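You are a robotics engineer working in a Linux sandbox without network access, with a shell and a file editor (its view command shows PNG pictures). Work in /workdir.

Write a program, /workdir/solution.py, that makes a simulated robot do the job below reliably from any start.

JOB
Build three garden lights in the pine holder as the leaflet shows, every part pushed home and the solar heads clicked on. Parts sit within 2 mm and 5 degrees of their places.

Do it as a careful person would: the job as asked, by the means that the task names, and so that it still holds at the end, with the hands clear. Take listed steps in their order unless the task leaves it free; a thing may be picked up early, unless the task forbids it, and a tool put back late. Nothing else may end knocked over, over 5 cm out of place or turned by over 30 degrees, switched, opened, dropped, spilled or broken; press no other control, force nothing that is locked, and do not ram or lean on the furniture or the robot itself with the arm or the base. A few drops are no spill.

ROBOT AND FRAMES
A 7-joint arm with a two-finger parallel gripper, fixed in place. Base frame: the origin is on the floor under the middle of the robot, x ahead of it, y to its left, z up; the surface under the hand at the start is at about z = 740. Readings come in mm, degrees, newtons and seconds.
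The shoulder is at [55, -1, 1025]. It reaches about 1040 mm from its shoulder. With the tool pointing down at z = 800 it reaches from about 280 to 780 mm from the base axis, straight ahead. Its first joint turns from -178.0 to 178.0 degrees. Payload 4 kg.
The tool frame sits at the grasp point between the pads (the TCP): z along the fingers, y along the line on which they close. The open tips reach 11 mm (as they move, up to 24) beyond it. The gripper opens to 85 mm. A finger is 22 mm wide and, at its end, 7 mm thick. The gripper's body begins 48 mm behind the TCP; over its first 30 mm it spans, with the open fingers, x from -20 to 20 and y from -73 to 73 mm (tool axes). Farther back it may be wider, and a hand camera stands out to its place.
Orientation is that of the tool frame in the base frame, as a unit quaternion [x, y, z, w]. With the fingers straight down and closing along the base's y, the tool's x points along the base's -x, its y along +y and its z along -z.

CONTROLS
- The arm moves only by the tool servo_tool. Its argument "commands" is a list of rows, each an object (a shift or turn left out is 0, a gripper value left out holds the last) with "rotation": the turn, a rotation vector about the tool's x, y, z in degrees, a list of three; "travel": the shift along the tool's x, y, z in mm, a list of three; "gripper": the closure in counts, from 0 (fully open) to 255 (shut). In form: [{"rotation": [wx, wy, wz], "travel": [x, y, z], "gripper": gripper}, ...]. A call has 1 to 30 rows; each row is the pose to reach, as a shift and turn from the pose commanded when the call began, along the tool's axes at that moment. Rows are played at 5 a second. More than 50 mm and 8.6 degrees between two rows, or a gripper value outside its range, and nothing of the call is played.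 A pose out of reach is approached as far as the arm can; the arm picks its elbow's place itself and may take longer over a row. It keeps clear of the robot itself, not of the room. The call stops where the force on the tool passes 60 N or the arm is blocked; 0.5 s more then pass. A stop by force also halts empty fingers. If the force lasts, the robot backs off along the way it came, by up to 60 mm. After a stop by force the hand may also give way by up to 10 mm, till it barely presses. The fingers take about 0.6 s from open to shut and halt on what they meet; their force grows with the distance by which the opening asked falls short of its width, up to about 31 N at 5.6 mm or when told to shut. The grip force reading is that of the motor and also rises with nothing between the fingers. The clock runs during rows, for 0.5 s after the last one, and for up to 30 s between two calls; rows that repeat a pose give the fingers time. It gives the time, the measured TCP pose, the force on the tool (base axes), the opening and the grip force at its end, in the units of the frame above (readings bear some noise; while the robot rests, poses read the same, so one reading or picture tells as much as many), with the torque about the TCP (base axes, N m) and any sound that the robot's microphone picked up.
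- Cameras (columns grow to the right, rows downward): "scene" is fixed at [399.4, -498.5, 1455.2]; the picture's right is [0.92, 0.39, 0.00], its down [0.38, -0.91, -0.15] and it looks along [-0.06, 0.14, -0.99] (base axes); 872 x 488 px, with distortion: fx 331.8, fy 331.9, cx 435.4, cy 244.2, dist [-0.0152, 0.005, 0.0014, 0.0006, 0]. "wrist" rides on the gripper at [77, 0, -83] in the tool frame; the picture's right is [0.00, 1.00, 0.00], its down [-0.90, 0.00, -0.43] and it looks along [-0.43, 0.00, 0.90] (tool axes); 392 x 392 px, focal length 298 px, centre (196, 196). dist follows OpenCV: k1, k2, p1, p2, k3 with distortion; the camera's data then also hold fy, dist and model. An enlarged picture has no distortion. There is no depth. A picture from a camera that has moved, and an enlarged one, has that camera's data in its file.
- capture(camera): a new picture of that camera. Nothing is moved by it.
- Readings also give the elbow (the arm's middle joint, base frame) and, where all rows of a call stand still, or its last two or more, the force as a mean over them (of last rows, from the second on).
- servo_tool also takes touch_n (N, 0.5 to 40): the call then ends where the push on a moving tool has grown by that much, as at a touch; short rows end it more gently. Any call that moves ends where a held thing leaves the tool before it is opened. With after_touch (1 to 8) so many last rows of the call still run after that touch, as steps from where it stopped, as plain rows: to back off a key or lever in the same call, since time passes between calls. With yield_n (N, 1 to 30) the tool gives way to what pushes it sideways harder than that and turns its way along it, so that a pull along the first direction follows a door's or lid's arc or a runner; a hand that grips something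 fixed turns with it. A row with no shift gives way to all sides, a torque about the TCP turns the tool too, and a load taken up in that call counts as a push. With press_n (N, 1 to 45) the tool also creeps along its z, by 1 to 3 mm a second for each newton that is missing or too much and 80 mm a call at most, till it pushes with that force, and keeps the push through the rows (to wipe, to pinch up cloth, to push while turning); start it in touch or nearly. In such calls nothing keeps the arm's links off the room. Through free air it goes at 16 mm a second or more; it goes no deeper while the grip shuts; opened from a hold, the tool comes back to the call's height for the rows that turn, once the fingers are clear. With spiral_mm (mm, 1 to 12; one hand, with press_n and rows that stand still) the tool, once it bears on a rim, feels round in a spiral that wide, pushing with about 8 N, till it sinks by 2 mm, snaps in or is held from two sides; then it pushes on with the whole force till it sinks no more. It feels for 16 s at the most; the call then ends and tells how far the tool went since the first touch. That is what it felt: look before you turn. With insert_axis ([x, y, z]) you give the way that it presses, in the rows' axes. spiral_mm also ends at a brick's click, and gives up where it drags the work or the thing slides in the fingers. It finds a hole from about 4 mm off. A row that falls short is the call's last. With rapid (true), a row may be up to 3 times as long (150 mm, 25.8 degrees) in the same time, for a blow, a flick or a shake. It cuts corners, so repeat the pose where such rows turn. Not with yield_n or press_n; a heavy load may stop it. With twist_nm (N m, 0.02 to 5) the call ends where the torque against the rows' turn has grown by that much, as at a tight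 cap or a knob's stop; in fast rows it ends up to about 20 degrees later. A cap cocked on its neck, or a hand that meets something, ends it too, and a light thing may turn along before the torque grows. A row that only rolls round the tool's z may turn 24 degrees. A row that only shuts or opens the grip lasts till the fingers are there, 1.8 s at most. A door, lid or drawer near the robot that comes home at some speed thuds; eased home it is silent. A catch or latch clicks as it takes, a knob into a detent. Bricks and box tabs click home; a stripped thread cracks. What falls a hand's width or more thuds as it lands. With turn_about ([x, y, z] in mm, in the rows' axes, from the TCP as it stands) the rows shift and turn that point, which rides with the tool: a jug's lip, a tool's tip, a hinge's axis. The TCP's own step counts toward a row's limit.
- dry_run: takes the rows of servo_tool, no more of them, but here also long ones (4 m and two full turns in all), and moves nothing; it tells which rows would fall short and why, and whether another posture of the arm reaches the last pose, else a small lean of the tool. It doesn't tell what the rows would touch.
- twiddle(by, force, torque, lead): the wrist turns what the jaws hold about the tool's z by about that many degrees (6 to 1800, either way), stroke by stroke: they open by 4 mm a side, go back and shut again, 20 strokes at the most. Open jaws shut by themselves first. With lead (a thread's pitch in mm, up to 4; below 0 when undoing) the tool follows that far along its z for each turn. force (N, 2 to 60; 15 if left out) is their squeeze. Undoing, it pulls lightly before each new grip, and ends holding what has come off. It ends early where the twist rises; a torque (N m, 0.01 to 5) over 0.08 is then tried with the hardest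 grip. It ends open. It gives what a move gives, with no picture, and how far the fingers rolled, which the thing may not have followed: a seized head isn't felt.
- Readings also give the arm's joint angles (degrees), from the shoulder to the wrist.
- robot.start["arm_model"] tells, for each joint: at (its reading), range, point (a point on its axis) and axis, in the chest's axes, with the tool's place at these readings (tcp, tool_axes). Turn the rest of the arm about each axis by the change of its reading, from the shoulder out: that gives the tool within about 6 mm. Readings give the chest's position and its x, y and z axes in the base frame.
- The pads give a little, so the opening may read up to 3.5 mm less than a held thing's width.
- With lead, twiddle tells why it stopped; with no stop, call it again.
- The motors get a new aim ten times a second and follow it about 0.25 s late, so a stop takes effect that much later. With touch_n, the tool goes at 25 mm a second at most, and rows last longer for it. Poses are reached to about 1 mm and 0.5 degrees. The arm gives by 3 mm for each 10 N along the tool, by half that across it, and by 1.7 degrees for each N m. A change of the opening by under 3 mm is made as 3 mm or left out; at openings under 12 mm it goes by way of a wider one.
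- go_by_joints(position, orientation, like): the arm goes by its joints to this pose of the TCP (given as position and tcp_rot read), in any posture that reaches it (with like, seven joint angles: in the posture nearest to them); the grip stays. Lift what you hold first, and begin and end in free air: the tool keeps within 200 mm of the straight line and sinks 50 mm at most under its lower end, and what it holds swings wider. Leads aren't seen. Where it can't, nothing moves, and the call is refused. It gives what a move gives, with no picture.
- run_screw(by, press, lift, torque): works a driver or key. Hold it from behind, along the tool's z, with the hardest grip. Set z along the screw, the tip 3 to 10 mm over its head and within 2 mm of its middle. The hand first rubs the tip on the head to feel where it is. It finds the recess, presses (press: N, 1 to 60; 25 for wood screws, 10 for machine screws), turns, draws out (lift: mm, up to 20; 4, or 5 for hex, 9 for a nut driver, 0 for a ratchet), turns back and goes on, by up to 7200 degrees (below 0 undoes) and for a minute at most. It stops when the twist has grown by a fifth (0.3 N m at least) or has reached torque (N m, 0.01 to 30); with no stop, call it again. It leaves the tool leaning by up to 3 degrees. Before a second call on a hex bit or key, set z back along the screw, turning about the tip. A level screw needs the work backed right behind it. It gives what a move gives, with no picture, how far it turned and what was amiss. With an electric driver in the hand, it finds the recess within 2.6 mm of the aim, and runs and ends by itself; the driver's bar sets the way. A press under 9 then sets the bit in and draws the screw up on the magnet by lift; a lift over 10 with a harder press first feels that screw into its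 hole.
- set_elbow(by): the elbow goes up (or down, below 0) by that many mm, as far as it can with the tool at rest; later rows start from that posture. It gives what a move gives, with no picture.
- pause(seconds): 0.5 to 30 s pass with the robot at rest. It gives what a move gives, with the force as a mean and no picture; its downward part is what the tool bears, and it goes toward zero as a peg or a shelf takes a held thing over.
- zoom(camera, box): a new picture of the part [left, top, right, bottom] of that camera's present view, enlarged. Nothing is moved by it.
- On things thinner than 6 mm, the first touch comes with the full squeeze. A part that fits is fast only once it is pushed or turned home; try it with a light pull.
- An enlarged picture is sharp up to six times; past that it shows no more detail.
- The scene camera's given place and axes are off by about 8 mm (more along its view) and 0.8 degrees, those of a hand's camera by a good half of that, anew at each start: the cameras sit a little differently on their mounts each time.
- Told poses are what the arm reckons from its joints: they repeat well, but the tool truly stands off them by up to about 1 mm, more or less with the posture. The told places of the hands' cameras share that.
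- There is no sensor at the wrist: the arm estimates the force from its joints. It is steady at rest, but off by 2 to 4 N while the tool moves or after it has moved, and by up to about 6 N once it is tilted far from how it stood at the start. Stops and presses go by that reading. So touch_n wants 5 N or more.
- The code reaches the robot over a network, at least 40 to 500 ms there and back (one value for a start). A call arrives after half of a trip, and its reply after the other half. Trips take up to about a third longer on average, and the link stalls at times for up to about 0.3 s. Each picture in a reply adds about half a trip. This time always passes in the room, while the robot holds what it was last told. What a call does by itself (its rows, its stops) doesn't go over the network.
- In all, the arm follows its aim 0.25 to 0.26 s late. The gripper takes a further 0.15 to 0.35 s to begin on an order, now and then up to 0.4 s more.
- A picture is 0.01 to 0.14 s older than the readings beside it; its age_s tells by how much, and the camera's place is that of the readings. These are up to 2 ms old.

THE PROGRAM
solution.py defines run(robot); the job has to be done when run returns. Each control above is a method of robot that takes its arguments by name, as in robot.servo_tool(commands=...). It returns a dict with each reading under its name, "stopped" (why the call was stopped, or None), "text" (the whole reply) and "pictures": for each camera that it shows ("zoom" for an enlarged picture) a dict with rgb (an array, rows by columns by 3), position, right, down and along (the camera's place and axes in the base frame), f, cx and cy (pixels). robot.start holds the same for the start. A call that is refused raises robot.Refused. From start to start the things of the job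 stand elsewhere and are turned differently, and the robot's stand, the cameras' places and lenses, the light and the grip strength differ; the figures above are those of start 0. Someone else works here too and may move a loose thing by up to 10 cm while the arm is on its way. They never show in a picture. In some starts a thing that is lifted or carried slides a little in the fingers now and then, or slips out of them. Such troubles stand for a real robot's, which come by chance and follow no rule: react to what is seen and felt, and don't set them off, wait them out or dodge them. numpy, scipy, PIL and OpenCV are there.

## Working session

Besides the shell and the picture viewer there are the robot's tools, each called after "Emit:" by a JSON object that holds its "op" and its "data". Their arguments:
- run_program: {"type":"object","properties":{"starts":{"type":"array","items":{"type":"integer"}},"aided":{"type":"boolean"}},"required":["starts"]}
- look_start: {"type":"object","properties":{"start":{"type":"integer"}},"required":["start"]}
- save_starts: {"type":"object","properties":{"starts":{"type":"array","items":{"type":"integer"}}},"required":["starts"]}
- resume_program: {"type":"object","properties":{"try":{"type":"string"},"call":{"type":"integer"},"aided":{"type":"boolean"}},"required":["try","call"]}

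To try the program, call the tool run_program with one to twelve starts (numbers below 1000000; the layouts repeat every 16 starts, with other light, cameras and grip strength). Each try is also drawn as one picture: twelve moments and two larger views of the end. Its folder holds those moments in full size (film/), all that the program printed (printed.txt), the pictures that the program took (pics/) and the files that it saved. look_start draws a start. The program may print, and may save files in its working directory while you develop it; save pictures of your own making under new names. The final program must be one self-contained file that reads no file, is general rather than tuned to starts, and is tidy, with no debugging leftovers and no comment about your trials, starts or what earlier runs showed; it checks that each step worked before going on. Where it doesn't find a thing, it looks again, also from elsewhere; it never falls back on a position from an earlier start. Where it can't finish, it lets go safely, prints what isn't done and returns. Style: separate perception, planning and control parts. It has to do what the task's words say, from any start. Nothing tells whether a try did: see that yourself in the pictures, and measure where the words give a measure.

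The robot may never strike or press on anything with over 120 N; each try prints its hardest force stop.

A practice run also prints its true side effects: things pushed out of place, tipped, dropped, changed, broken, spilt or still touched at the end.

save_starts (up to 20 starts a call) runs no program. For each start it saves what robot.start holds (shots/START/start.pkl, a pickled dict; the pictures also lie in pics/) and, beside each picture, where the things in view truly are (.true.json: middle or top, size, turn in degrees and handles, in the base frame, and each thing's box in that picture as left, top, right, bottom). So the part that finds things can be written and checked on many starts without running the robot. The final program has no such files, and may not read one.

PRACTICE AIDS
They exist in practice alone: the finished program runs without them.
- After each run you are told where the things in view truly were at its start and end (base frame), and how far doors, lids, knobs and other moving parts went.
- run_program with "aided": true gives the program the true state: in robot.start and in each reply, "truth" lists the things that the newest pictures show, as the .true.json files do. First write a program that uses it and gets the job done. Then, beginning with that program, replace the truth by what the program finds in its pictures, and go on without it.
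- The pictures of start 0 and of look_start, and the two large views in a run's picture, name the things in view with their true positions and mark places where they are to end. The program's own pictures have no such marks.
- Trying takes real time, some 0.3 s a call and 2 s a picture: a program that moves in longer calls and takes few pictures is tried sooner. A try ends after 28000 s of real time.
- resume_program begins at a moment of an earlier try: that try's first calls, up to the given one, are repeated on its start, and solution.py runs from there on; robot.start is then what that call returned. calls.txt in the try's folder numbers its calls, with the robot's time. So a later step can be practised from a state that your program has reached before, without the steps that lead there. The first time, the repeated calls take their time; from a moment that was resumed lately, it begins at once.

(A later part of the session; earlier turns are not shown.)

```bash
cd /workdir && wc -l dev/src/*.py && cat dev/src/a_geometry.py
```

```text
  291 dev/src/a_geometry.py
  678 dev/src/b_perception.py
  323 dev/src/c_planning.py
  120 dev/src/d_control.py
  296 dev/src/e_job.py
 1708 total
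"""Build three solar garden lights in the pine holder, step by step as the leaflet shows.

Lengths are in mm, angles in degrees and forces in newtons. Places are in the base frame
unless a name or a docstring says otherwise.
"""
from dataclasses import dataclass, replace
from functools import lru_cache
from itertools import combinations, product
from math import acos, atan2, cos, degrees, hypot, radians, sin, sqrt

import cv2
import numpy as np
from numpy.linalg import norm
from scipy import ndimage
from scipy.optimize import least_squares
from scipy.spatial.transform import Rotation

# ======================================================================================
# Geometry: frames, the parts and the hand
# ======================================================================================

X, Y, UP = np.eye(3)
LEVEL = X + Y
TABLE_Z = 740.0
HOLDER_SIZE = (290.0, 60.0, 75.0)
BRACKETS_SIZE = (340.0, 30.0, 25.0)
HOLDER_TOP = TABLE_Z + HOLDER_SIZE[2]
HOLE_PITCH = 110.0
BOARD_HEIGHT = 12.0
DISH_BLOCK_HEIGHT = 22.0
CRADLE_HEIGHT = 33.0
LEAFLET_WIDTH, LEAFLET_HEIGHT, LEAFLET_LEAN = 420.0, 297.0, 27.0
FULL_OPENING = 85.3
PAD_HALF_WIDTH = 11.0


def unit(vector):
    return vector / np.maximum(norm(vector, axis=-1, keepdims=True), 1e-12)


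def wrap(angle, period=360.0):
    return (angle + period / 2) % period - period / 2


def heading(angle):
    return np.array([cos(radians(angle)), sin(radians(angle)), 0.0])


def bearing(vector):
    return degrees(atan2(vector[1], vector[0]))


def angle_between(a, b):
    return degrees(atan2(norm(np.cross(a, b)), a @ b))


def rot_z(angle):
    c, s = cos(radians(angle)), sin(radians(angle))
    return np.array([[c, -s, 0.0], [s, c, 0.0], [0.0, 0.0, 1.0]])


def rot_y(angle):
    c, s = cos(radians(angle)), sin(radians(angle))
    return np.array([[c, 0.0, s], [0.0, 1.0, 0.0], [-s, 0.0, c]])


def rotation(vector):
    return cv2.Rodrigues(np.radians(np.asarray(vector, float)))[0]


def rotation_vector(matrix):
    return Rotation.from_matrix(matrix).as_rotvec(degrees=True)


def frame_along(axis):
    """An orthonormal frame whose z is the axis and whose y is level."""
    y = np.cross(UP, axis)
    y = unit(y) if norm(y) > 1e-6 else Y
    return np.column_stack([np.cross(y, axis), y, axis])


def tool_axes(yaw, lean=0.0):
    """Fingers down with the camera's side towards yaw, then leant that way by lean."""
    return rot_z(yaw) @ np.diag([1.0, -1.0, -1.0]) @ rot_y(lean)


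@dataclass(frozen=True, eq=False)
class Pose:
    p: np.ndarray
    R: np.ndarray

    def moved(self, shift):
        return Pose(self.p + shift, self.R)

    def apply(self, points):
        return points @ self.R.T + self.p

    def inverse(self):
        return Pose(-self.p @ self.R, self.R.T)

    def step_to(self, other):
        """The shift and the turn to another pose, along this pose's axes."""
        return (other.p - self.p) @ self.R, rotation_vector(self.R.T @ other.R)

    def towards(self, other, share):
        shift, turn = self.step_to(other)
        return Pose(self.apply(share * shift), self.R @ rotation(share * turn))

    def is_near(self, other, distance, angle):
        shift, turn = self.step_to(other)
        return norm(shift) <= distance and norm(turn) <= angle


ORIGIN = Pose(np.zeros(3), np.eye(3))


def subdivide(poses, distance, angle):
    """The path through the poses in steps no longer than given, without its first pose."""
    path = []
    for a, b in zip(poses, poses[1:]):
        shift, turn = a.step_to(b)
        count = int(max(norm(shift) / distance, norm(turn) / angle)) + 1
        path += [a.towards(b, (i + 1) / count) for i in range(count)]
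    return path


@dataclass(frozen=True, eq=False)
class Shape:
    """A round part. Heights run up from its foot as it stands in the finished light.

    An edge's contrast is 1 if it is brighter outside, -1 if inside and 0 if either may be.
    """
    name: str
    profile: tuple          # (radius, height, contrast or None for an edge too faint to use)
    rims: tuple = ()        # (radius, height, contrast) of circles on the end faces
    clear: bool = False
    slack: float = 0.4      # how far its true outline may lie off that of the profile
    dark: tuple = (0, 1)    # the least and the most of it that looks dark
    rests: tuple = ()       # the tilts at which it rests on a level surface
    grip_height: float = 0.0
    shoulder: tuple = ()    # (opening, height) at which the fingertips can push it down
    seat: float = 0.0       # height of the foot over the holder's top, when home
    overlap: float = 0.0    # travel from meeting the part beneath to home
    tight: float = 0.0      # the last stretch of that travel, which needs a push

    @property
    def length(self):
        return self.profile[-1][1]

    @property
    def radius(self):
        return max(point[0] for point in self.profile)

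    @property
    def width(self):
        return 2 * self.radius

    @property
    def free_opening(self):
        """The opening at which the fingers pass the part."""
        return self.width + 17


def dome(radius, height, sign):
    """The profile of a dark half ball, upwards; it bulges up if sign is 1, down if -1."""
    angles = sorted(sign * radians(angle) for angle in (0, 20, 40, 60, 80, 89))
    return tuple((radius * cos(a), height + radius * sin(a), 1) for a in angles)


HOLE = Shape("hole", ((8.3, -1, None), (8.3, 0, None)), rims=((8.3, 0, 1),), slack=0.8)
SPIKE = Shape(
    "ground spike",
    ((0.8, 0, 1), (8, 32, 1), (8, 68, 1), (11.5, 68, 1), (11.5, 73, 1), (9, 73, 1))
    + dome(9, 86, 1),
    slack=0.8, dark=(0.5, 1), rests=(84.5, 101),
    grip_height=70, shoulder=(0, 95), seat=-68, overlap=68)
STEM = Shape(
    "steel stem", ((10, 0, None), (10.4, 0.4, 0), (10.4, 99.6, 0), (10, 100, None)),
    rims=((9.3, 0, 1), (9.3, 100, 1)), rests=(0, 90),
    grip_height=84, shoulder=(14, 100), seat=5, overlap=22, tight=10)
REFLECTOR = Shape(
    "reflector base",
    dome(9, 9, -1) + ((9, 22, 1), (11, 22, 1), (24, 32, 1), (24, 43, 1), (19.5, 43, 1),
                      (19.5, 53, 1), (15, 53, 0), (1, 74, 0)),
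    rims=((15, 53, 0),), dark=(0.2, 1), rests=(0, 59.5, 90, 114),
    grip_height=37.5, shoulder=(41, 43), seat=83, overlap=22, tight=10)
LENS = Shape(
    "ribbed lens", ((22.2, 0, 0), (22.2, 10, 0), (26, 38, 0), (26, 43.5, 0), (25, 45, None)),
    rims=((22.7, 45, 0), (26, 43.5, 0)), clear=True, dark=(0, 0.2), rests=(0, 84.5, 180),
    grip_height=39, shoulder=(42, 45), seat=126, overlap=31, tight=5)
HEAD = Shape(
    "solar head", ((29.1, 0, 0), (29.1, 18, 0), (27.5, 20, 0)), rims=((24.5, 20, 1),),
    rests=(0, 90, 180), grip_height=11, shoulder=(20, 20), seat=165, overlap=6, tight=1.2)
STEPS = (SPIKE, STEM, REFLECTOR, LENS, HEAD)


@dataclass(frozen=True, eq=False)
class Part:
    shape: Shape
    foot: np.ndarray
    axis: np.ndarray

    def at(self, height):
        return self.foot + height * self.axis

    @property
    def middle(self):
        return self.at(self.shape.length / 2)

    @property
    def top(self):
        return self.at(self.shape.length)

    @property
    def waist(self):
        """The point of the axis at which it is gripped."""
        return self.at(self.shape.grip_height)

    @property
    def tilt(self):
        return angle_between(self.axis, UP)

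    @property
    def lowest(self):
        return min(self.at(h)[2] - r * hypot(*self.axis[:2]) for r, h, _ in self.shape.profile)

    def moved(self, shift):
        return replace(self, foot=self.foot + shift)

    def turned(self, vector):
        """The part after a turn about its waist."""
        return self.moved(-self.waist).carried_by(Pose(self.waist, rotation(vector)))

    def carried_by(self, pose):
        return Part(self.shape, pose.apply(self.foot), pose.R @ self.axis)

    def rings(self, count=12):
        """Points round each circle of the profile, as an array [circle, point, xyz]."""
        spokes = np.array([heading(360 * i / count) for i in range(count)])
        spokes = spokes @ frame_along(self.axis).T
        return np.array([self.at(h) + r * spokes for r, h, _ in self.shape.profile])


def resting(shape, tilt, yaw, level):
    """A part at rest on a level, with its middle over the origin."""
    axis = rot_z(yaw) @ rot_y(tilt) @ UP
    part = Part(shape, -axis * shape.length / 2, axis)
    return part.moved((level - part.lowest) * UP)


@dataclass(frozen=True, eq=False)
class Box:
    pose: Pose
    half: np.ndarray

    def corners(self):
        return self.pose.apply(np.array(list(product((-1, 1), repeat=3))) * self.half)

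    @property
    def top(self):
        return self.pose.p[2] + self.half[2]

    def margin(self, point):
        """How far inside the sides of a standing box a point lies."""
        return (self.half - np.abs((point - self.pose.p) @ self.pose.R))[:2].min()


CAMERA = Pose(np.array([76.9, 0.0, -83.0]), rot_y(-25.48) @ rot_z(90))     # in the tool frame


def tip_reach(opening):
    """How far the fingertips stand beyond the TCP at an opening."""
    return min(24.0, sqrt(57.15 ** 2 - (opening / 2 - 5) ** 2) - 32.3)


@lru_cache(maxsize=None)
def hand_spheres(opening):
    """Rows of x, y, z, radius in the tool frame that cover the hand up to the wrist."""
    gap, tip = opening / 2, tip_reach(opening)
    side = [(x, gap + share * thickness, tip - back, 0)
            for back, thickness in ((0, 7), (13, 9), (26, 12), (38, 15))
            for x in (-PAD_HALF_WIDTH, 0, PAD_HALF_WIDTH) for share in (0, 1)]
    for x in (-7, 7):
        side += [(x, gap + 17, tip - 50, 13), (x, gap / 2 + 38, tip / 2 - 52, 13),
                 (x, 54 + gap / 7, -62, 14), (x, 28, -60, 14)]
    side += [(0, 22, -88, 30), (52, 6, -108, 14), (70, 10, -98, 16), (86, 10, -90, 16),
             (-44, 8, -90, 15), (-44, 8, -108, 15), (54, 12, -160, 20), (54, 32, -160, 20)]
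    middle = [(0, 0, -72, 24)] + [(0, 0, -z, 40) for z in range(100, 200, 25)]
    middle += [(0, 0, -z, 48) for z in range(205, 320, 35)]
    return np.array(side + [(x, -y, z, r) for x, y, z, r in side] + middle, float)
```

```bash
cd /workdir && head -c 29000 dev/src/b_perception.py
```

```text
# ======================================================================================
# Perception: pictures, outlines, calibration and finding things
# ======================================================================================

CAMERA_AXES = ("right", "down", "along")


class View:
    """A picture with its camera. mount is the camera's shift and turn off its told place."""

    def __init__(self, picture, mount=np.zeros(6)):
        self.picture = picture
        self.rgb = picture["rgb"]
        axes = np.column_stack([picture[name] for name in CAMERA_AXES])
        left, _, right = np.linalg.svd(axes)
        told = Pose(np.array(picture["position"], float), left @ right)
        self.pose = Pose(told.apply(mount[:3]), told.R @ rotation(mount[3:]))
        self.focal = picture["f"]
        self.centre = np.array([picture["cx"], picture["cy"]]) - 0.5
        self.size = np.array(self.rgb.shape[1::-1])

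    def project(self, points):
        local = (points - self.pose.p) @ self.pose.R
        return local[..., :2] / np.maximum(local[..., 2:], 5.0) * self.focal + self.centre

    def scale(self, points):
        """Pixels per millimetre at the points."""
        return self.focal / np.maximum((points - self.pose.p) @ self.pose.R[:, 2], 5.0)

    def on_level(self, pixels, z):
        rays = (pixels - self.centre) / self.focal @ self.pose.R[:, :2].T + self.pose.R[:, 2]
        return self.pose.p + rays * (z - self.pose.p[2]) / np.minimum(rays[..., 2:], -0.02)

    def shows(self, pixels, margin=0.0):
        return np.all((pixels >= margin) & (pixels <= self.size - 1 - margin), axis=-1)

    def lookup(self, image, pixels):
        index = np.clip(np.rint(pixels).astype(int), 0, self.size - 1)
        return image[index[..., 1], index[..., 0]]

    def cover(self, lumps, grow=0):
        """The pixels that the convex hulls of some point sets cover."""
        mask = np.zeros(self.rgb.shape[:2], np.uint8)
        for points in lumps:
            hull = cv2.convexHull(np.rint(self.project(points)).astype(np.int32))
            cv2.fillConvexPoly(mask, hull, 1)
        return grown(mask, grow)


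def disc(radius):
    return cv2.getStructuringElement(cv2.MORPH_ELLIPSE, (2 * int(radius) + 1,) * 2)


def grown(mask, radius):
    return cv2.dilate(mask.astype(np.uint8), disc(radius)) > 0


def shrunk(mask, radius):
    return ~grown(~mask, radius)


def pixels_of(mask):
    return np.argwhere(mask)[:, ::-1].astype(float)


def blobs(mask, least):
    """The pixels of each connected patch that has at least so many."""
    count, labels, stats, _ = cv2.connectedComponentsWithStats(mask.astype(np.uint8))
    return [pixels_of(labels == i) for i in range(1, count) if stats[i, cv2.CC_STAT_AREA] >= least]


def part_lumps(part):
    rings = part.rings(20)
    return list(np.concatenate([rings[:-1], rings[1:]], axis=1))


def finger_lumps(pose, opening):
    gap, tip = opening / 2, tip_reach(opening)
    sections = ((12, gap, gap + 8, tip), (13, gap, gap + 20, tip - 38),
                (20, gap, gap + 32, tip - 42), (20, 12, 72, -55))
    lumps = []
    for side in (-1, 1):
        rings = [[(sx * x, side * y, z) for sx in (-1, 1) for y in (inner, outer)]
                 for x, inner, outer, z in sections]
        lumps += [pose.apply(np.array(a + b)) for a, b in zip(rings, rings[1:])]
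    return lumps


# ---- Fitting a part's outline to a picture --------------------------------------------

@dataclass(frozen=True, eq=False)
class Outline:
    points: np.ndarray      # on the part's visible edges
    normals: np.ndarray     # outwards, square to the edge and to the line of sight
    contrast: np.ndarray

    def select(self, keep):
        return Outline(self.points[keep], self.normals[keep], self.contrast[keep])

    def in_picture(self, view):
        pixels = view.project(self.points)
        along = np.cross(self.normals, unit(self.points - view.pose.p))
        along = unit(view.project(self.points + 0.1 * along) - pixels)
        across = view.project(self.points + 0.1 * self.normals) - pixels
        return pixels, unit(across - along * np.sum(across * along, axis=1, keepdims=True))


def edge_samples(shape, eye_radius, eye_height, spacing=2.5):
    """Rows of radius, height, angle, radial and upward run (0 on circles), contrast, is-rim."""
    corners = np.array([(0, shape.profile[0][1])] + [point[:2] for point in shape.profile]
                       + [(0, shape.length)], float)
    runs = np.diff(corners, axis=0)
    sideways = runs[:, 1] * eye_radius
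    ahead = -runs[:, 1] * corners[:-1, 0] - runs[:, 0] * (eye_height - corners[:-1, 1])

    def circle(radius):
        return np.linspace(0, 2 * np.pi, max(40, int(2 * np.pi * radius / spacing)), False)

    rows = []
    for i, (radius, height, contrast) in enumerate(shape.profile):
        if contrast is None:
            continue
        if runs[i, 0] * runs[i + 1, 1] > runs[i, 1] * runs[i + 1, 0]:
            angles = circle(radius)
            facing = np.outer(np.cos(angles), sideways[i:i + 2]) + ahead[i:i + 2]
            rows += [(radius, height, a, 0, 0, contrast, 0) for a in angles[facing.prod(1) < 0]]
        if abs(ahead[i + 1]) < abs(sideways[i + 1]):
            angle = acos(-ahead[i + 1] / sideways[i + 1])
            spoke = np.array([cos(angle), sin(angle), 0.0])
            sight = unit(radius * spoke + (-eye_radius, 0, height - eye_height))
            run = runs[i + 1, 0] * spoke + runs[i + 1, 1] * UP
            count = int(sqrt(max(run @ run - (run @ sight) ** 2, 0.0)) / spacing) + 1
            rows += [(*(corners[i + 1] + (k + 0.5) / count * runs[i + 1]), side * angle,
                      *runs[i + 1], contrast, 0) for k in range(count) for side in (-1, 1)]
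    for radius, height, contrast in shape.rims:
        rows += [(radius, height, a, 0, 0, contrast, 1) for a in circle(radius)]
    return np.array(rows, float)


def outline(part, eye):
    """The silhouette of a part and the rims that are seen from the eye."""
    shape, offset = part.shape, eye - part.foot
    eye_height = offset @ part.axis
    across = unit(np.cross(part.axis, offset + 1e-3 * X))
    frame = np.column_stack([np.cross(across, part.axis), across, part.axis])
    eye = offset @ frame
    radius, height, angle, run, rise, contrast, is_rim = edge_samples(shape, eye[0], eye_height).T
    spokes = np.column_stack([np.cos(angle), np.sin(angle), np.zeros_like(angle)])
    points = spokes * radius[:, None] + np.outer(height, UP)
    tangents = np.where(rise[:, None] > 0, spokes * run[:, None] + np.outer(rise, UP),
                        np.cross(UP, spokes))
    sight = unit(points - eye)
    normals = unit(np.cross(tangents, sight))
    normals *= np.where(np.sum(normals * spokes, axis=1) < 0, -1, 1)[:, None]

    depths = np.arange(-60.5, 61, 1.5)
    probes = points[:, None] + depths[:, None] * sight[:, None]
    radii, heights = np.array([point[:2] for point in shape.profile], float).T
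    girth = np.minimum(*(np.interp(probes[..., 2] + slack, heights, radii, 0, 0)
                         for slack in (-0.2, 0.2)))
    inside = np.hypot(probes[..., 0], probes[..., 1]) < girth - 0.3
    hidden = inside[:, depths < 0].any(axis=1) & (not shape.clear)
    seen = np.where(is_rim > 0, ~hidden, ~inside.any(axis=1))
    return Outline(points @ frame.T + part.foot, normals @ frame.T, contrast).select(seen)


def edge_strength(slopes, contrast):
    """How well colour slopes [..., rgb] across an edge suit its expected contrast."""
    return np.where(contrast == 0, np.sqrt(np.mean(slopes ** 2, axis=-1)),
                    contrast * slopes.mean(axis=-1))


@dataclass(frozen=True, eq=False)
class Match:
    part: Part
    quality: float          # how well its outline lies on edges of the picture, 0 to 1


class Matcher:
    """Fits outlines to one picture. Hidden pixels and points under a height are left out.

    A reach is how far to search along x, y and z. A freedom is how far a part is likely to
    be shifted along and turned about them.
    """
    FAINT = 0.12            # the weakest slope that counts, in root grey levels per mm
    LEAST_POINTS = 16
    COARSE, FINE = 2.5, 0.8

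    def __init__(self, view, near, hidden=None, above=-np.inf):
        self.view, self.hidden, self.above = view, hidden, above
        self.scale = float(view.scale(near))
        rgb = view.rgb.astype(np.float32)
        self.colours = cv2.GaussianBlur(rgb, (0, 0), max(0.7, 0.2 * self.scale))
        self.slopes = {}
        for step in (self.COARSE, self.FINE):
            tones = cv2.GaussianBlur(np.sqrt(rgb + 4), (0, 0), max(0.8, 0.5 * step * self.scale))
            self.slopes[step] = np.stack(np.gradient(tones * self.scale, axis=(1, 0)), axis=2)

    def visible(self, part):
        """The edges in view and the number of points that they are to be judged by."""
        edges = outline(part, self.view.pose.p)
        edges = edges.select(edges.points[:, 2] > self.above)
        pixels = self.view.project(edges.points)
        keep = self.view.shows(pixels, 3)
        if self.hidden is not None:
            keep &= ~self.view.lookup(self.hidden, pixels)
        return edges.select(keep), max(keep.sum(), 0.6 * len(keep), self.LEAST_POINTS)

    def search(self, part, reach, step):
        """The best match on a grid of shifts."""
        edges, count = self.visible(part)
        if len(edges.points) < self.LEAST_POINTS:
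            return Match(part, 0.0)
        share = len(edges.points) / count
        edges = edges.select(slice(None, None, 3 if step == self.COARSE else 1))
        counts = (np.array(reach) / step).astype(int)
        shifts = step * (np.indices(2 * counts + 1).reshape(3, -1).T - counts)
        pixels = self.view.project(edges.points + shifts[:, None])
        slopes = self.view.lookup(self.slopes[step], pixels)
        u, v = edges.in_picture(self.view)[1].astype(np.float32).T[..., None]
        square = edge_strength(slopes[:, :, 0] * u + slopes[:, :, 1] * v, edges.contrast)
        askew = np.abs(slopes[:, :, 1] * u - slopes[:, :, 0] * v).mean(axis=-1)
        votes = np.maximum(square - 1.5 * askew, 0) / (np.abs(square) + self.FAINT / 2)
        scores = share * np.mean(votes * self.view.shows(pixels), axis=1)
        return Match(part.moved(shifts[scores.argmax()]), float(scores.max()))

    def offsets(self, edges, window):
        """How far outside each outline point its edge lies in the picture, and how sure it is."""
        pixels, across = edges.in_picture(self.view)
        reach = max(2.5, window * self.scale)
        steps = np.arange(-int(2 * reach) - 2, int(2 * reach) + 3) / 2
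        grid = (pixels[:, None] + steps[:, None] * across[:, None]).astype(np.float32)
        colours = cv2.remap(self.colours, grid, None, cv2.INTER_CUBIC,
                            borderMode=cv2.BORDER_REPLICATE)
        level = 2 * np.sqrt(colours.mean(axis=(1, 2), keepdims=True) + 4)
        slopes = (colours[:, 2:] - colours[:, :-2]) * self.scale / level
        strength = edge_strength(slopes, edges.contrast[:, None])
        before, middle, after = strength[:, :-2], strength[:, 1:-1], strength[:, 2:]
        peaks = np.where((middle >= before) & (middle > after), np.maximum(middle, 0), 0)
        steps = steps[2:-2]
        best = np.arange(len(pixels)), (np.sqrt(peaks) * np.exp(-(steps / reach) ** 2)).argmax(1)
        bend = np.minimum(before[best] - 2 * middle[best] + after[best], -1e-9)
        found = steps[best[1]] + np.clip(0.25 * (before[best] - after[best]) / bend, -0.5, 0.5)
        per_mm = np.sum((self.view.project(edges.points + edges.normals) - pixels) * across, 1)
        return found / per_mm, np.clip(peaks[best] / self.FAINT - 0.5, 0, 1)

    def refine(self, part, freedom):
        """Draw the outline onto the edges next to it."""
        stiffness, total = (0.6 / np.array(freedom)) ** 2, np.zeros(6)
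        for window in (2.0, 1.5, 1.0, 1.0, 0.7, 0.7):
            edges, _ = self.visible(part)
            if len(edges.points) < self.LEAST_POINTS:
                return Match(part, 0.0)
            offsets, sureness = self.offsets(edges, window)
            levers = np.radians(np.cross(edges.points - part.waist, edges.normals))
            effect = np.hstack([edges.normals, levers])
            step, spread = np.zeros(6), max(0.3 * window, part.shape.slack)
            for _ in range(3):
                weights = sureness / (1 + ((offsets - effect @ step) / spread) ** 2)
                step = np.linalg.solve((effect.T * weights) @ effect + np.diag(stiffness),
                                       (effect.T * weights) @ offsets - stiffness * total)
            total += step
            part = part.turned(step[3:]).moved(step[:3])
        return self.search(part, (0, 0, 0), self.FINE)

    def fit(self, guesses, reach, freedom):
        """Search from every guess, first coarsely and then finely, and refine the best."""
        def best(matches, count):
            return sorted(matches, key=lambda match: -match.quality)[:count]

        if max(reach) > 6:
            guesses = [match.part for match in
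                       best((self.search(guess, reach, self.COARSE) for guess in guesses), 3)]
            reach = np.minimum(reach, 3.5)
        close = best((self.search(guess, reach, self.FINE) for guess in guesses), 2)
        return best((self.refine(match.part, freedom) for match in close), 1)[0]

    def dark_enough(self, part):
        """Whether as much of the part looks dark as is to be expected."""
        light = self.colours.mean(axis=2)
        free = np.ones(light.shape, bool) if self.hidden is None else ~self.hidden
        inside = self.view.cover(part_lumps(part)) & free
        if not inside.any():
            return False
        share = np.mean(light[inside] < 0.55 * np.percentile(light[free], 70))
        return part.shape.dark[0] <= share <= part.shape.dark[1]


def stripe_direction(view, head):
    """The direction of the stripes on a solar head's panel."""
    frame = frame_along(head.axis)
    grid = np.stack(np.meshgrid(*[np.arange(-22, 22, 0.2)] * 2), axis=-1)
    pixels = view.project(head.top + grid @ frame[:, :2].T).astype(np.float32)
    face = cv2.remap(np.sqrt(view.rgb.mean(axis=2, dtype=np.float32)), pixels, None,
                     cv2.INTER_LINEAR, borderMode=cv2.BORDER_REPLICATE)
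    down, right = np.gradient(cv2.GaussianBlur(face, (0, 0), 2.5))
    weight, angle, radius = np.hypot(down, right), np.arctan2(down, right), norm(grid, axis=-1)
    square = np.angle(np.sum((weight ** 2 * np.exp(4j * angle))[radius < 21]), deg=True) / 4
    rough = np.angle(np.sum((weight * np.exp(2j * angle))[radius < 13]), deg=True) / 2
    return frame @ heading(rough + wrap(square - rough, 90.0) + 90)


# ---- Colours and furniture ------------------------------------------------------------

class Colours:
    """Sorts the pixels of a wide picture into blue table, wood and other things on the table."""

    def __init__(self, view):
        rgb = cv2.GaussianBlur(view.rgb.astype(np.float32), (0, 0), 1.0) + 6
        blueness, light = np.log(rgb[..., 2] / rgb[..., 0]), rgb.mean(axis=2)
        bluish = (blueness > 0.14) & (light > 60)
        if bluish.mean() < 0.02:
            bluish = blueness >= np.percentile(blueness, 98)
        tint = blueness - np.median(blueness[bluish])
        self.light = light / np.median(light[bluish])
        self.table = (np.abs(tint) < 0.11) & (self.light > 0.4) & (blueness > 0.08)
        self.wood = (tint < -0.58) & (self.light > 0.33)
        hull = np.zeros(light.shape, np.uint8)
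        patches = blobs(shrunk(self.table, 2), 0.004 * light.size)
        if patches:
            cv2.fillConvexPoly(hull, cv2.convexHull(np.vstack(patches).astype(np.int32)), 1)
        self.within = hull > 0
        self.other = self.within & ~self.table & ~self.wood
        self.glassy = self.table & (light > 1.02 * ndimage.median_filter(light, 9))


def table_bearings(view, shoulder):
    """The bearings from the shoulder between which the blue table lies, or None."""
    patches = blobs(shrunk(Colours(view).table, 2), 1500)
    if not patches:
        return None
    points = view.on_level(np.vstack(patches), TABLE_Z) - shoulder
    points = points[norm(points[:, :2], axis=1) < 900]
    if len(points) < 500:
        return None
    return np.percentile(np.degrees(np.arctan2(points[:, 1], points[:, 0])), [0.5, 99.5])


def holes_in(view):
    """The places of dark round holes in wood, taken to be at the holder's height."""
    colours = Colours(view)
    around = cv2.morphologyEx(colours.light, cv2.MORPH_CLOSE, disc(16))
    in_wood = cv2.blur(colours.wood.astype(np.float32), (35, 35)) > 0.3
    holes = []
    for pixels in blobs((colours.light < 0.55 * around) & in_wood, 25):
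        place = view.on_level(pixels.mean(axis=0), HOLDER_TOP)
        if 80 < len(pixels) / view.scale(place) ** 2 < 400:
            match = Matcher(view, place).refine(Part(HOLE, place, UP), (10, 10) + (0.01,) * 4)
            if match.quality > 0.7:
                holes.append(match.part.foot)
    return holes


def find_holder(views):
    """The three holes of the holder, evenly spaced on a line, or None."""
    places = [hole for view in views for hole in holes_in(view)]
    rows = [(abs(norm(a - b) - 2 * HOLE_PITCH) + norm((a + b) / 2 - middle), (a, middle, b))
            for a, b in combinations(places, 2) for middle in places]
    error, row = min(rows, key=lambda entry: entry[0], default=(np.inf, None))
    return np.array(row) if error < 10 else None


def standing_box(middle, yaw, size):
    return Box(Pose(np.array([*middle[:2], TABLE_Z + size[2] / 2]), rot_z(yaw)), np.array(size) / 2)


def find_leaflet(views, shoulder):
    """The standing leaflet as boxes for its sheet and its prop, found by its foot line."""
    border = []
    for view in views:
        colours = Colours(view)
        paper = shrunk(grown(colours.other & (colours.light > 0.8), 2), 2)
        paper &= grown(shrunk(paper, 9), 20)
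        border.append(view.on_level(pixels_of(paper & grown(colours.table, 2)), TABLE_Z))
    points = np.vstack(border) - shoulder
    if len(points) < 200:
        return []
    lines = []
    for yaw in bearing(np.median(points, axis=0)) + np.arange(-60, 60, 0.5):
        votes, bins = np.histogram(points @ heading(yaw), np.arange(400, 1200, 4.0))
        votes = votes[1:] + votes[:-1]
        lines.append((votes.max(), yaw, bins[votes.argmax() + 1]))
    votes, yaw, distance = max(lines)
    if votes < 200:
        return []
    back, along = heading(yaw), heading(yaw + 90)
    places = np.sort(points[np.abs(points @ back - distance) < 6] @ along)
    first = np.argmax(np.searchsorted(places, places + LEAFLET_WIDTH) - np.arange(len(places)))
    foot = shoulder + distance * back + (places[first] + LEAFLET_WIDTH / 2) * along
    foot[2] = TABLE_Z
    slope = rot_z(yaw) @ rot_y(LEAFLET_LEAN)
    half = np.array([4, LEAFLET_WIDTH / 2 + 8, LEAFLET_HEIGHT / 2 + 4])
    return [Box(Pose(foot + slope[:, 2] * LEAFLET_HEIGHT / 2, slope), half),
            standing_box(foot + 135 * back, yaw, (130, LEAFLET_WIDTH + 16, 120))]


class TableMap:
    """The table from above, put together from wide views with their hidden pixels."""
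    CELL, EXTENT = 4.0, 1100

    def __init__(self, views, hidden):
        steps = np.arange(-self.EXTENT, self.EXTENT, self.CELL)
        self.grid = np.stack(np.meshgrid(steps, steps, [TABLE_Z + 16]), axis=-1)[:, :, 0]
        seen, wood, table = np.zeros((3,) + self.grid.shape[:2])
        for view, mask in zip(views, hidden):
            colours, pixels = Colours(view), view.project(self.grid)
            shown = view.shows(pixels) & ~view.lookup(mask, pixels)
            seen += shown
            wood += shown & view.lookup(colours.wood & colours.within, pixels)
            table += shown & view.lookup(colours.table, pixels)
        self.wood, self.table = wood > 0.5 * seen, table > 0

    def trays(self):
        """The low wooden things, the parts board and the dish block, as boxes."""
        boxes = []
        for cells in blobs(grown(shrunk(grown(self.wood, 1), 3), 2), 250):
            places = (cells * self.CELL - self.EXTENT).astype(np.float32)
            middle, size, yaw = cv2.minAreaRect(places)
            height = BOARD_HEIGHT if min(size) > 100 else DISH_BLOCK_HEIGHT
            boxes.append(standing_box(middle, yaw, (*np.add(size, self.CELL), height)))
        return boxes

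    def inner_places(self):
        """Places on the table that lie well away from its edges."""
        inner = shrunk(ndimage.binary_fill_holes(grown(self.table, 3)), 110 / self.CELL)
        return self.grid[::6, ::6][inner[::6, ::6]] * LEVEL


# ---- Calibrating the hand camera ------------------------------------------------------

def pad_outline(eye):
    """The edges of the open fingertips that stand out against the background (tool frame)."""
    gap, tip = FULL_OPENING / 2, tip_reach(FULL_OPENING)
    edges = (((10, gap + 1, tip - 2.3), (10, gap + 6, tip - 2.3)), ((5, gap, tip), (-5, gap, tip)),
             ((-PAD_HALF_WIDTH, gap, tip - 7), (-PAD_HALF_WIDTH, gap, tip - 27)))
    points, normals = [], []
    for side, (first, last) in product((-1, 1), edges):
        line = np.linspace(first, last, 8) * (1, side, 1)
        normal = unit(np.cross(line[-1] - line[0], line[0] - eye))
        outwards = np.sign(normal @ (line[0] - (0, side * (gap + 4), tip - 15)))
        points += list(line)
        normals += [outwards * normal] * len(line)
    return Outline(np.array(points), np.array(normals), np.zeros(len(points)))


def calibrate(pictures, holes):
    """The camera's mount and the holes, from pictures of the holder with the fingers open.

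    The holes, seen from many sides, give the camera's turn; the fingertips, which are the
    same in every picture, give its place.
    """
    sightings = []
    for picture in pictures:
        view = View(picture)
        for place in holes_in(view):
            gaps = norm(holes - place, axis=1)
            if gaps.min() < 25:
                sightings.append((picture, gaps.argmin(), view.project(place)))
    if len(sightings) < 10:
        return None

    def row(values):
        return values[6:9] + np.outer([-1, 0, 1], HOLE_PITCH * heading(values[9]))

    def misses(values, pad_pixels=None):
        gaps = [(View(picture, values[:6]).project(row(values)[index]) - pixel) / 0.4
                for picture, index, pixel in sightings]
        gaps += [values[:3] / 5, values[3:6] / 0.5, [(values[8] - HOLDER_TOP) / 1.0]]
        if pad_pixels is not None:
            shifts = View(steady, values[:6]).project(pads.points) - pad_pixels
            gaps.append(np.sum(shifts * across, axis=1) * sureness / 0.6)
        return np.concatenate(gaps)

    values = np.array([0.0] * 6 + [*holes.mean(axis=0), bearing(holes[2] - holes[0])])
    values = least_squares(misses, values, loss="soft_l1").x
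    steady = dict(pictures[0], position=CAMERA.p, **dict(zip(CAMERA_AXES, CAMERA.R.T)),
                  rgb=np.median([picture["rgb"] for picture in pictures], axis=0))
    for window in (3.0, 1.5, 0.8):
        view = View(steady, values[:6])
        pads = pad_outline(view.pose.p)
        offsets, sureness = Matcher(view, np.zeros(3)).offsets(pads, window)
        across = pads.in_picture(view)[1]
        found = view.project(pads.points + offsets[:, None] * pads.normals)
        values = least_squares(misses, values, loss="soft_l1", args=(found,)).x
    return values[:6], row(values)



# ---- The bench as it is known, and looking at it --------------------------------------

class Light:
    """A hole of the holder with the parts that have been fitted there."""

    def __init__(self, hole):
        self.hole, self.parts = hole, []

    @property
    def needs(self):
        return STEPS[len(self.parts)] if len(self.parts) < len(STEPS) else None

    def seat(self):
        """The next part as it will sit when it is home."""
        x, y, _ = self.parts[-1].waist if self.parts else self.hole
        return Part(self.needs, np.array([x, y, self.hole[2] + self.needs.seat]), UP)


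class Bench:
    """The holder with its lights, the furniture and the loose parts."""

    def __init__(self, holes):
        self.lights = [Light(hole) for hole in holes]
        self.yaw = bearing(holes[2] - holes[0])
        self.holder = standing_box(holes[1], self.yaw, HOLDER_SIZE)
        self.brackets = standing_box(holes[1], self.yaw, BRACKETS_SIZE)
        self.leaflet, self.trays, self.loose = [], [], []
        self.places = np.zeros((0, 3))

    @property
    def furniture(self):
        return [self.holder, self.brackets] + self.leaflet

    @property
    def parts(self):
        return self.loose + [part for light in self.lights for part in light.parts]

    def hidden_in(self, view):
        """The pixels that show the fingers, the furniture or the lights."""
        lumps = [box.corners() for box in self.furniture] + view.picture["fingers"]
        lumps += [lump for light in self.lights for part in light.parts
                  for lump in part_lumps(part)]
        return view.cover(lumps, 3)

    def map_out(self, views, shoulder):
        self.leaflet = find_leaflet(views, shoulder) or self.leaflet
        table = TableMap(views, [self.hidden_in(view) for view in views])
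        self.trays, self.places = table.trays(), table.inner_places()

    def note(self, part):
        """Enter a loose part in place of whatever was thought to be there."""
        self.loose = [other for other in self.loose if norm(other.middle - part.middle) > 20]
        self.loose.append(part)

    def forget(self, part):
        self.loose = [other for other in self.loose if other is not part]

    def unexplained(self, view):
        """The pixels of a wide view that may show parts which are not known yet."""
        colours = Colours(view)
        trays = view.cover([tray.corners() for tray in self.trays])
        known = view.cover([lump for part in self.loose for lump in part_lumps(part)], 4)
        known |= grown(self.hidden_in(view), 2)
        known |= grown(trays, 5) & ~shrunk(trays, 5) & (colours.light > 0.45)
        return (colours.other | colours.glassy) & shrunk(colours.within, 3) & ~known

    def ways_to_rest(self, place, unusual):
        """Shape, tilt and level of the parts as they are laid out, or of all other ways to lie."""
        trays = [tray for tray in self.trays if tray.margin(place) > -60]
        levels = [tray.top for tray in trays]
        if all(tray.margin(place) < 35 for tray in trays):
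            levels.append(TABLE_Z)
        ways = [(shape, tilt, level) for shape, level in product(STEPS, levels)
                for tilt in shape.rests if (tilt > 0) == unusual]
        if TABLE_Z + BOARD_HEIGHT in levels and not unusual:
            ways.append((SPIKE, 90, TABLE_Z + CRADLE_HEIGHT - SPIKE.radius))
        return ways

    def has_room_for(self, part, level):
        """Whether a part can be resting on that level where it is."""
        tops = [tray.top for tray in self.trays if tray.margin(part.middle) > 0]
        beneath = max(tops, default=TABLE_Z)
        return ((level > TABLE_Z) == (beneath > TABLE_Z)
                and all(norm(part.middle - other.middle) > 20 for other in self.loose))


class Eyes:
    """The hand camera. It looks from wherever the arm stands."""
    SURE, LIKELY = 0.6, 0.5
    AT_REST = (5, 5, 0.3, 0.3, 0.3, 6)

    def __init__(self, robot, arm):
        self.robot, self.arm = robot, arm
        self.lens = robot.start["pictures"]["wrist"]
        self.mount = np.zeros(6)

    def _view(self, picture, in_tool=False):
        """The view of a picture, placed by the tool's reading or in the tool's own frame."""
        tool = Pose(self.arm.pose.p, View(picture).pose.R @ CAMERA.R.T)
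        return View(self._mounted(picture, ORIGIN if in_tool else tool), self.mount)

    def _mounted(self, picture, tool):
        return dict(picture, position=tool.apply(CAMERA.p),
                    fingers=finger_lumps(tool, self.arm.opening),
                    **dict(zip(CAMERA_AXES, (tool.R @ CAMERA.R).T)))

    def wide(self):
        self.arm.settle()
        return self._view(self.robot.capture(camera="wrist")["pictures"]["wrist"])

    def close_up(self, place, reach, in_tool=False):
        """An enlarged view that reaches so far round a place."""
        self.arm.settle()
        view = View(self._mounted(self.lens, ORIGIN if in_tool else self.arm.pose), self.mount)
        side = int(np.clip(2 * reach * view.scale(place), view.size[0] / 6, view.size.min()))
        left, top = np.clip(view.project(place) - side / 2, 0, view.size - side).astype(int)
        box = [int(left), int(top), int(left + side), int(top + side)]
        return self._view(self.robot.zoom(camera="wrist", box=box)["pictures"]["zoom"], in_tool)

    def identify(self, bench, place):
        "
```

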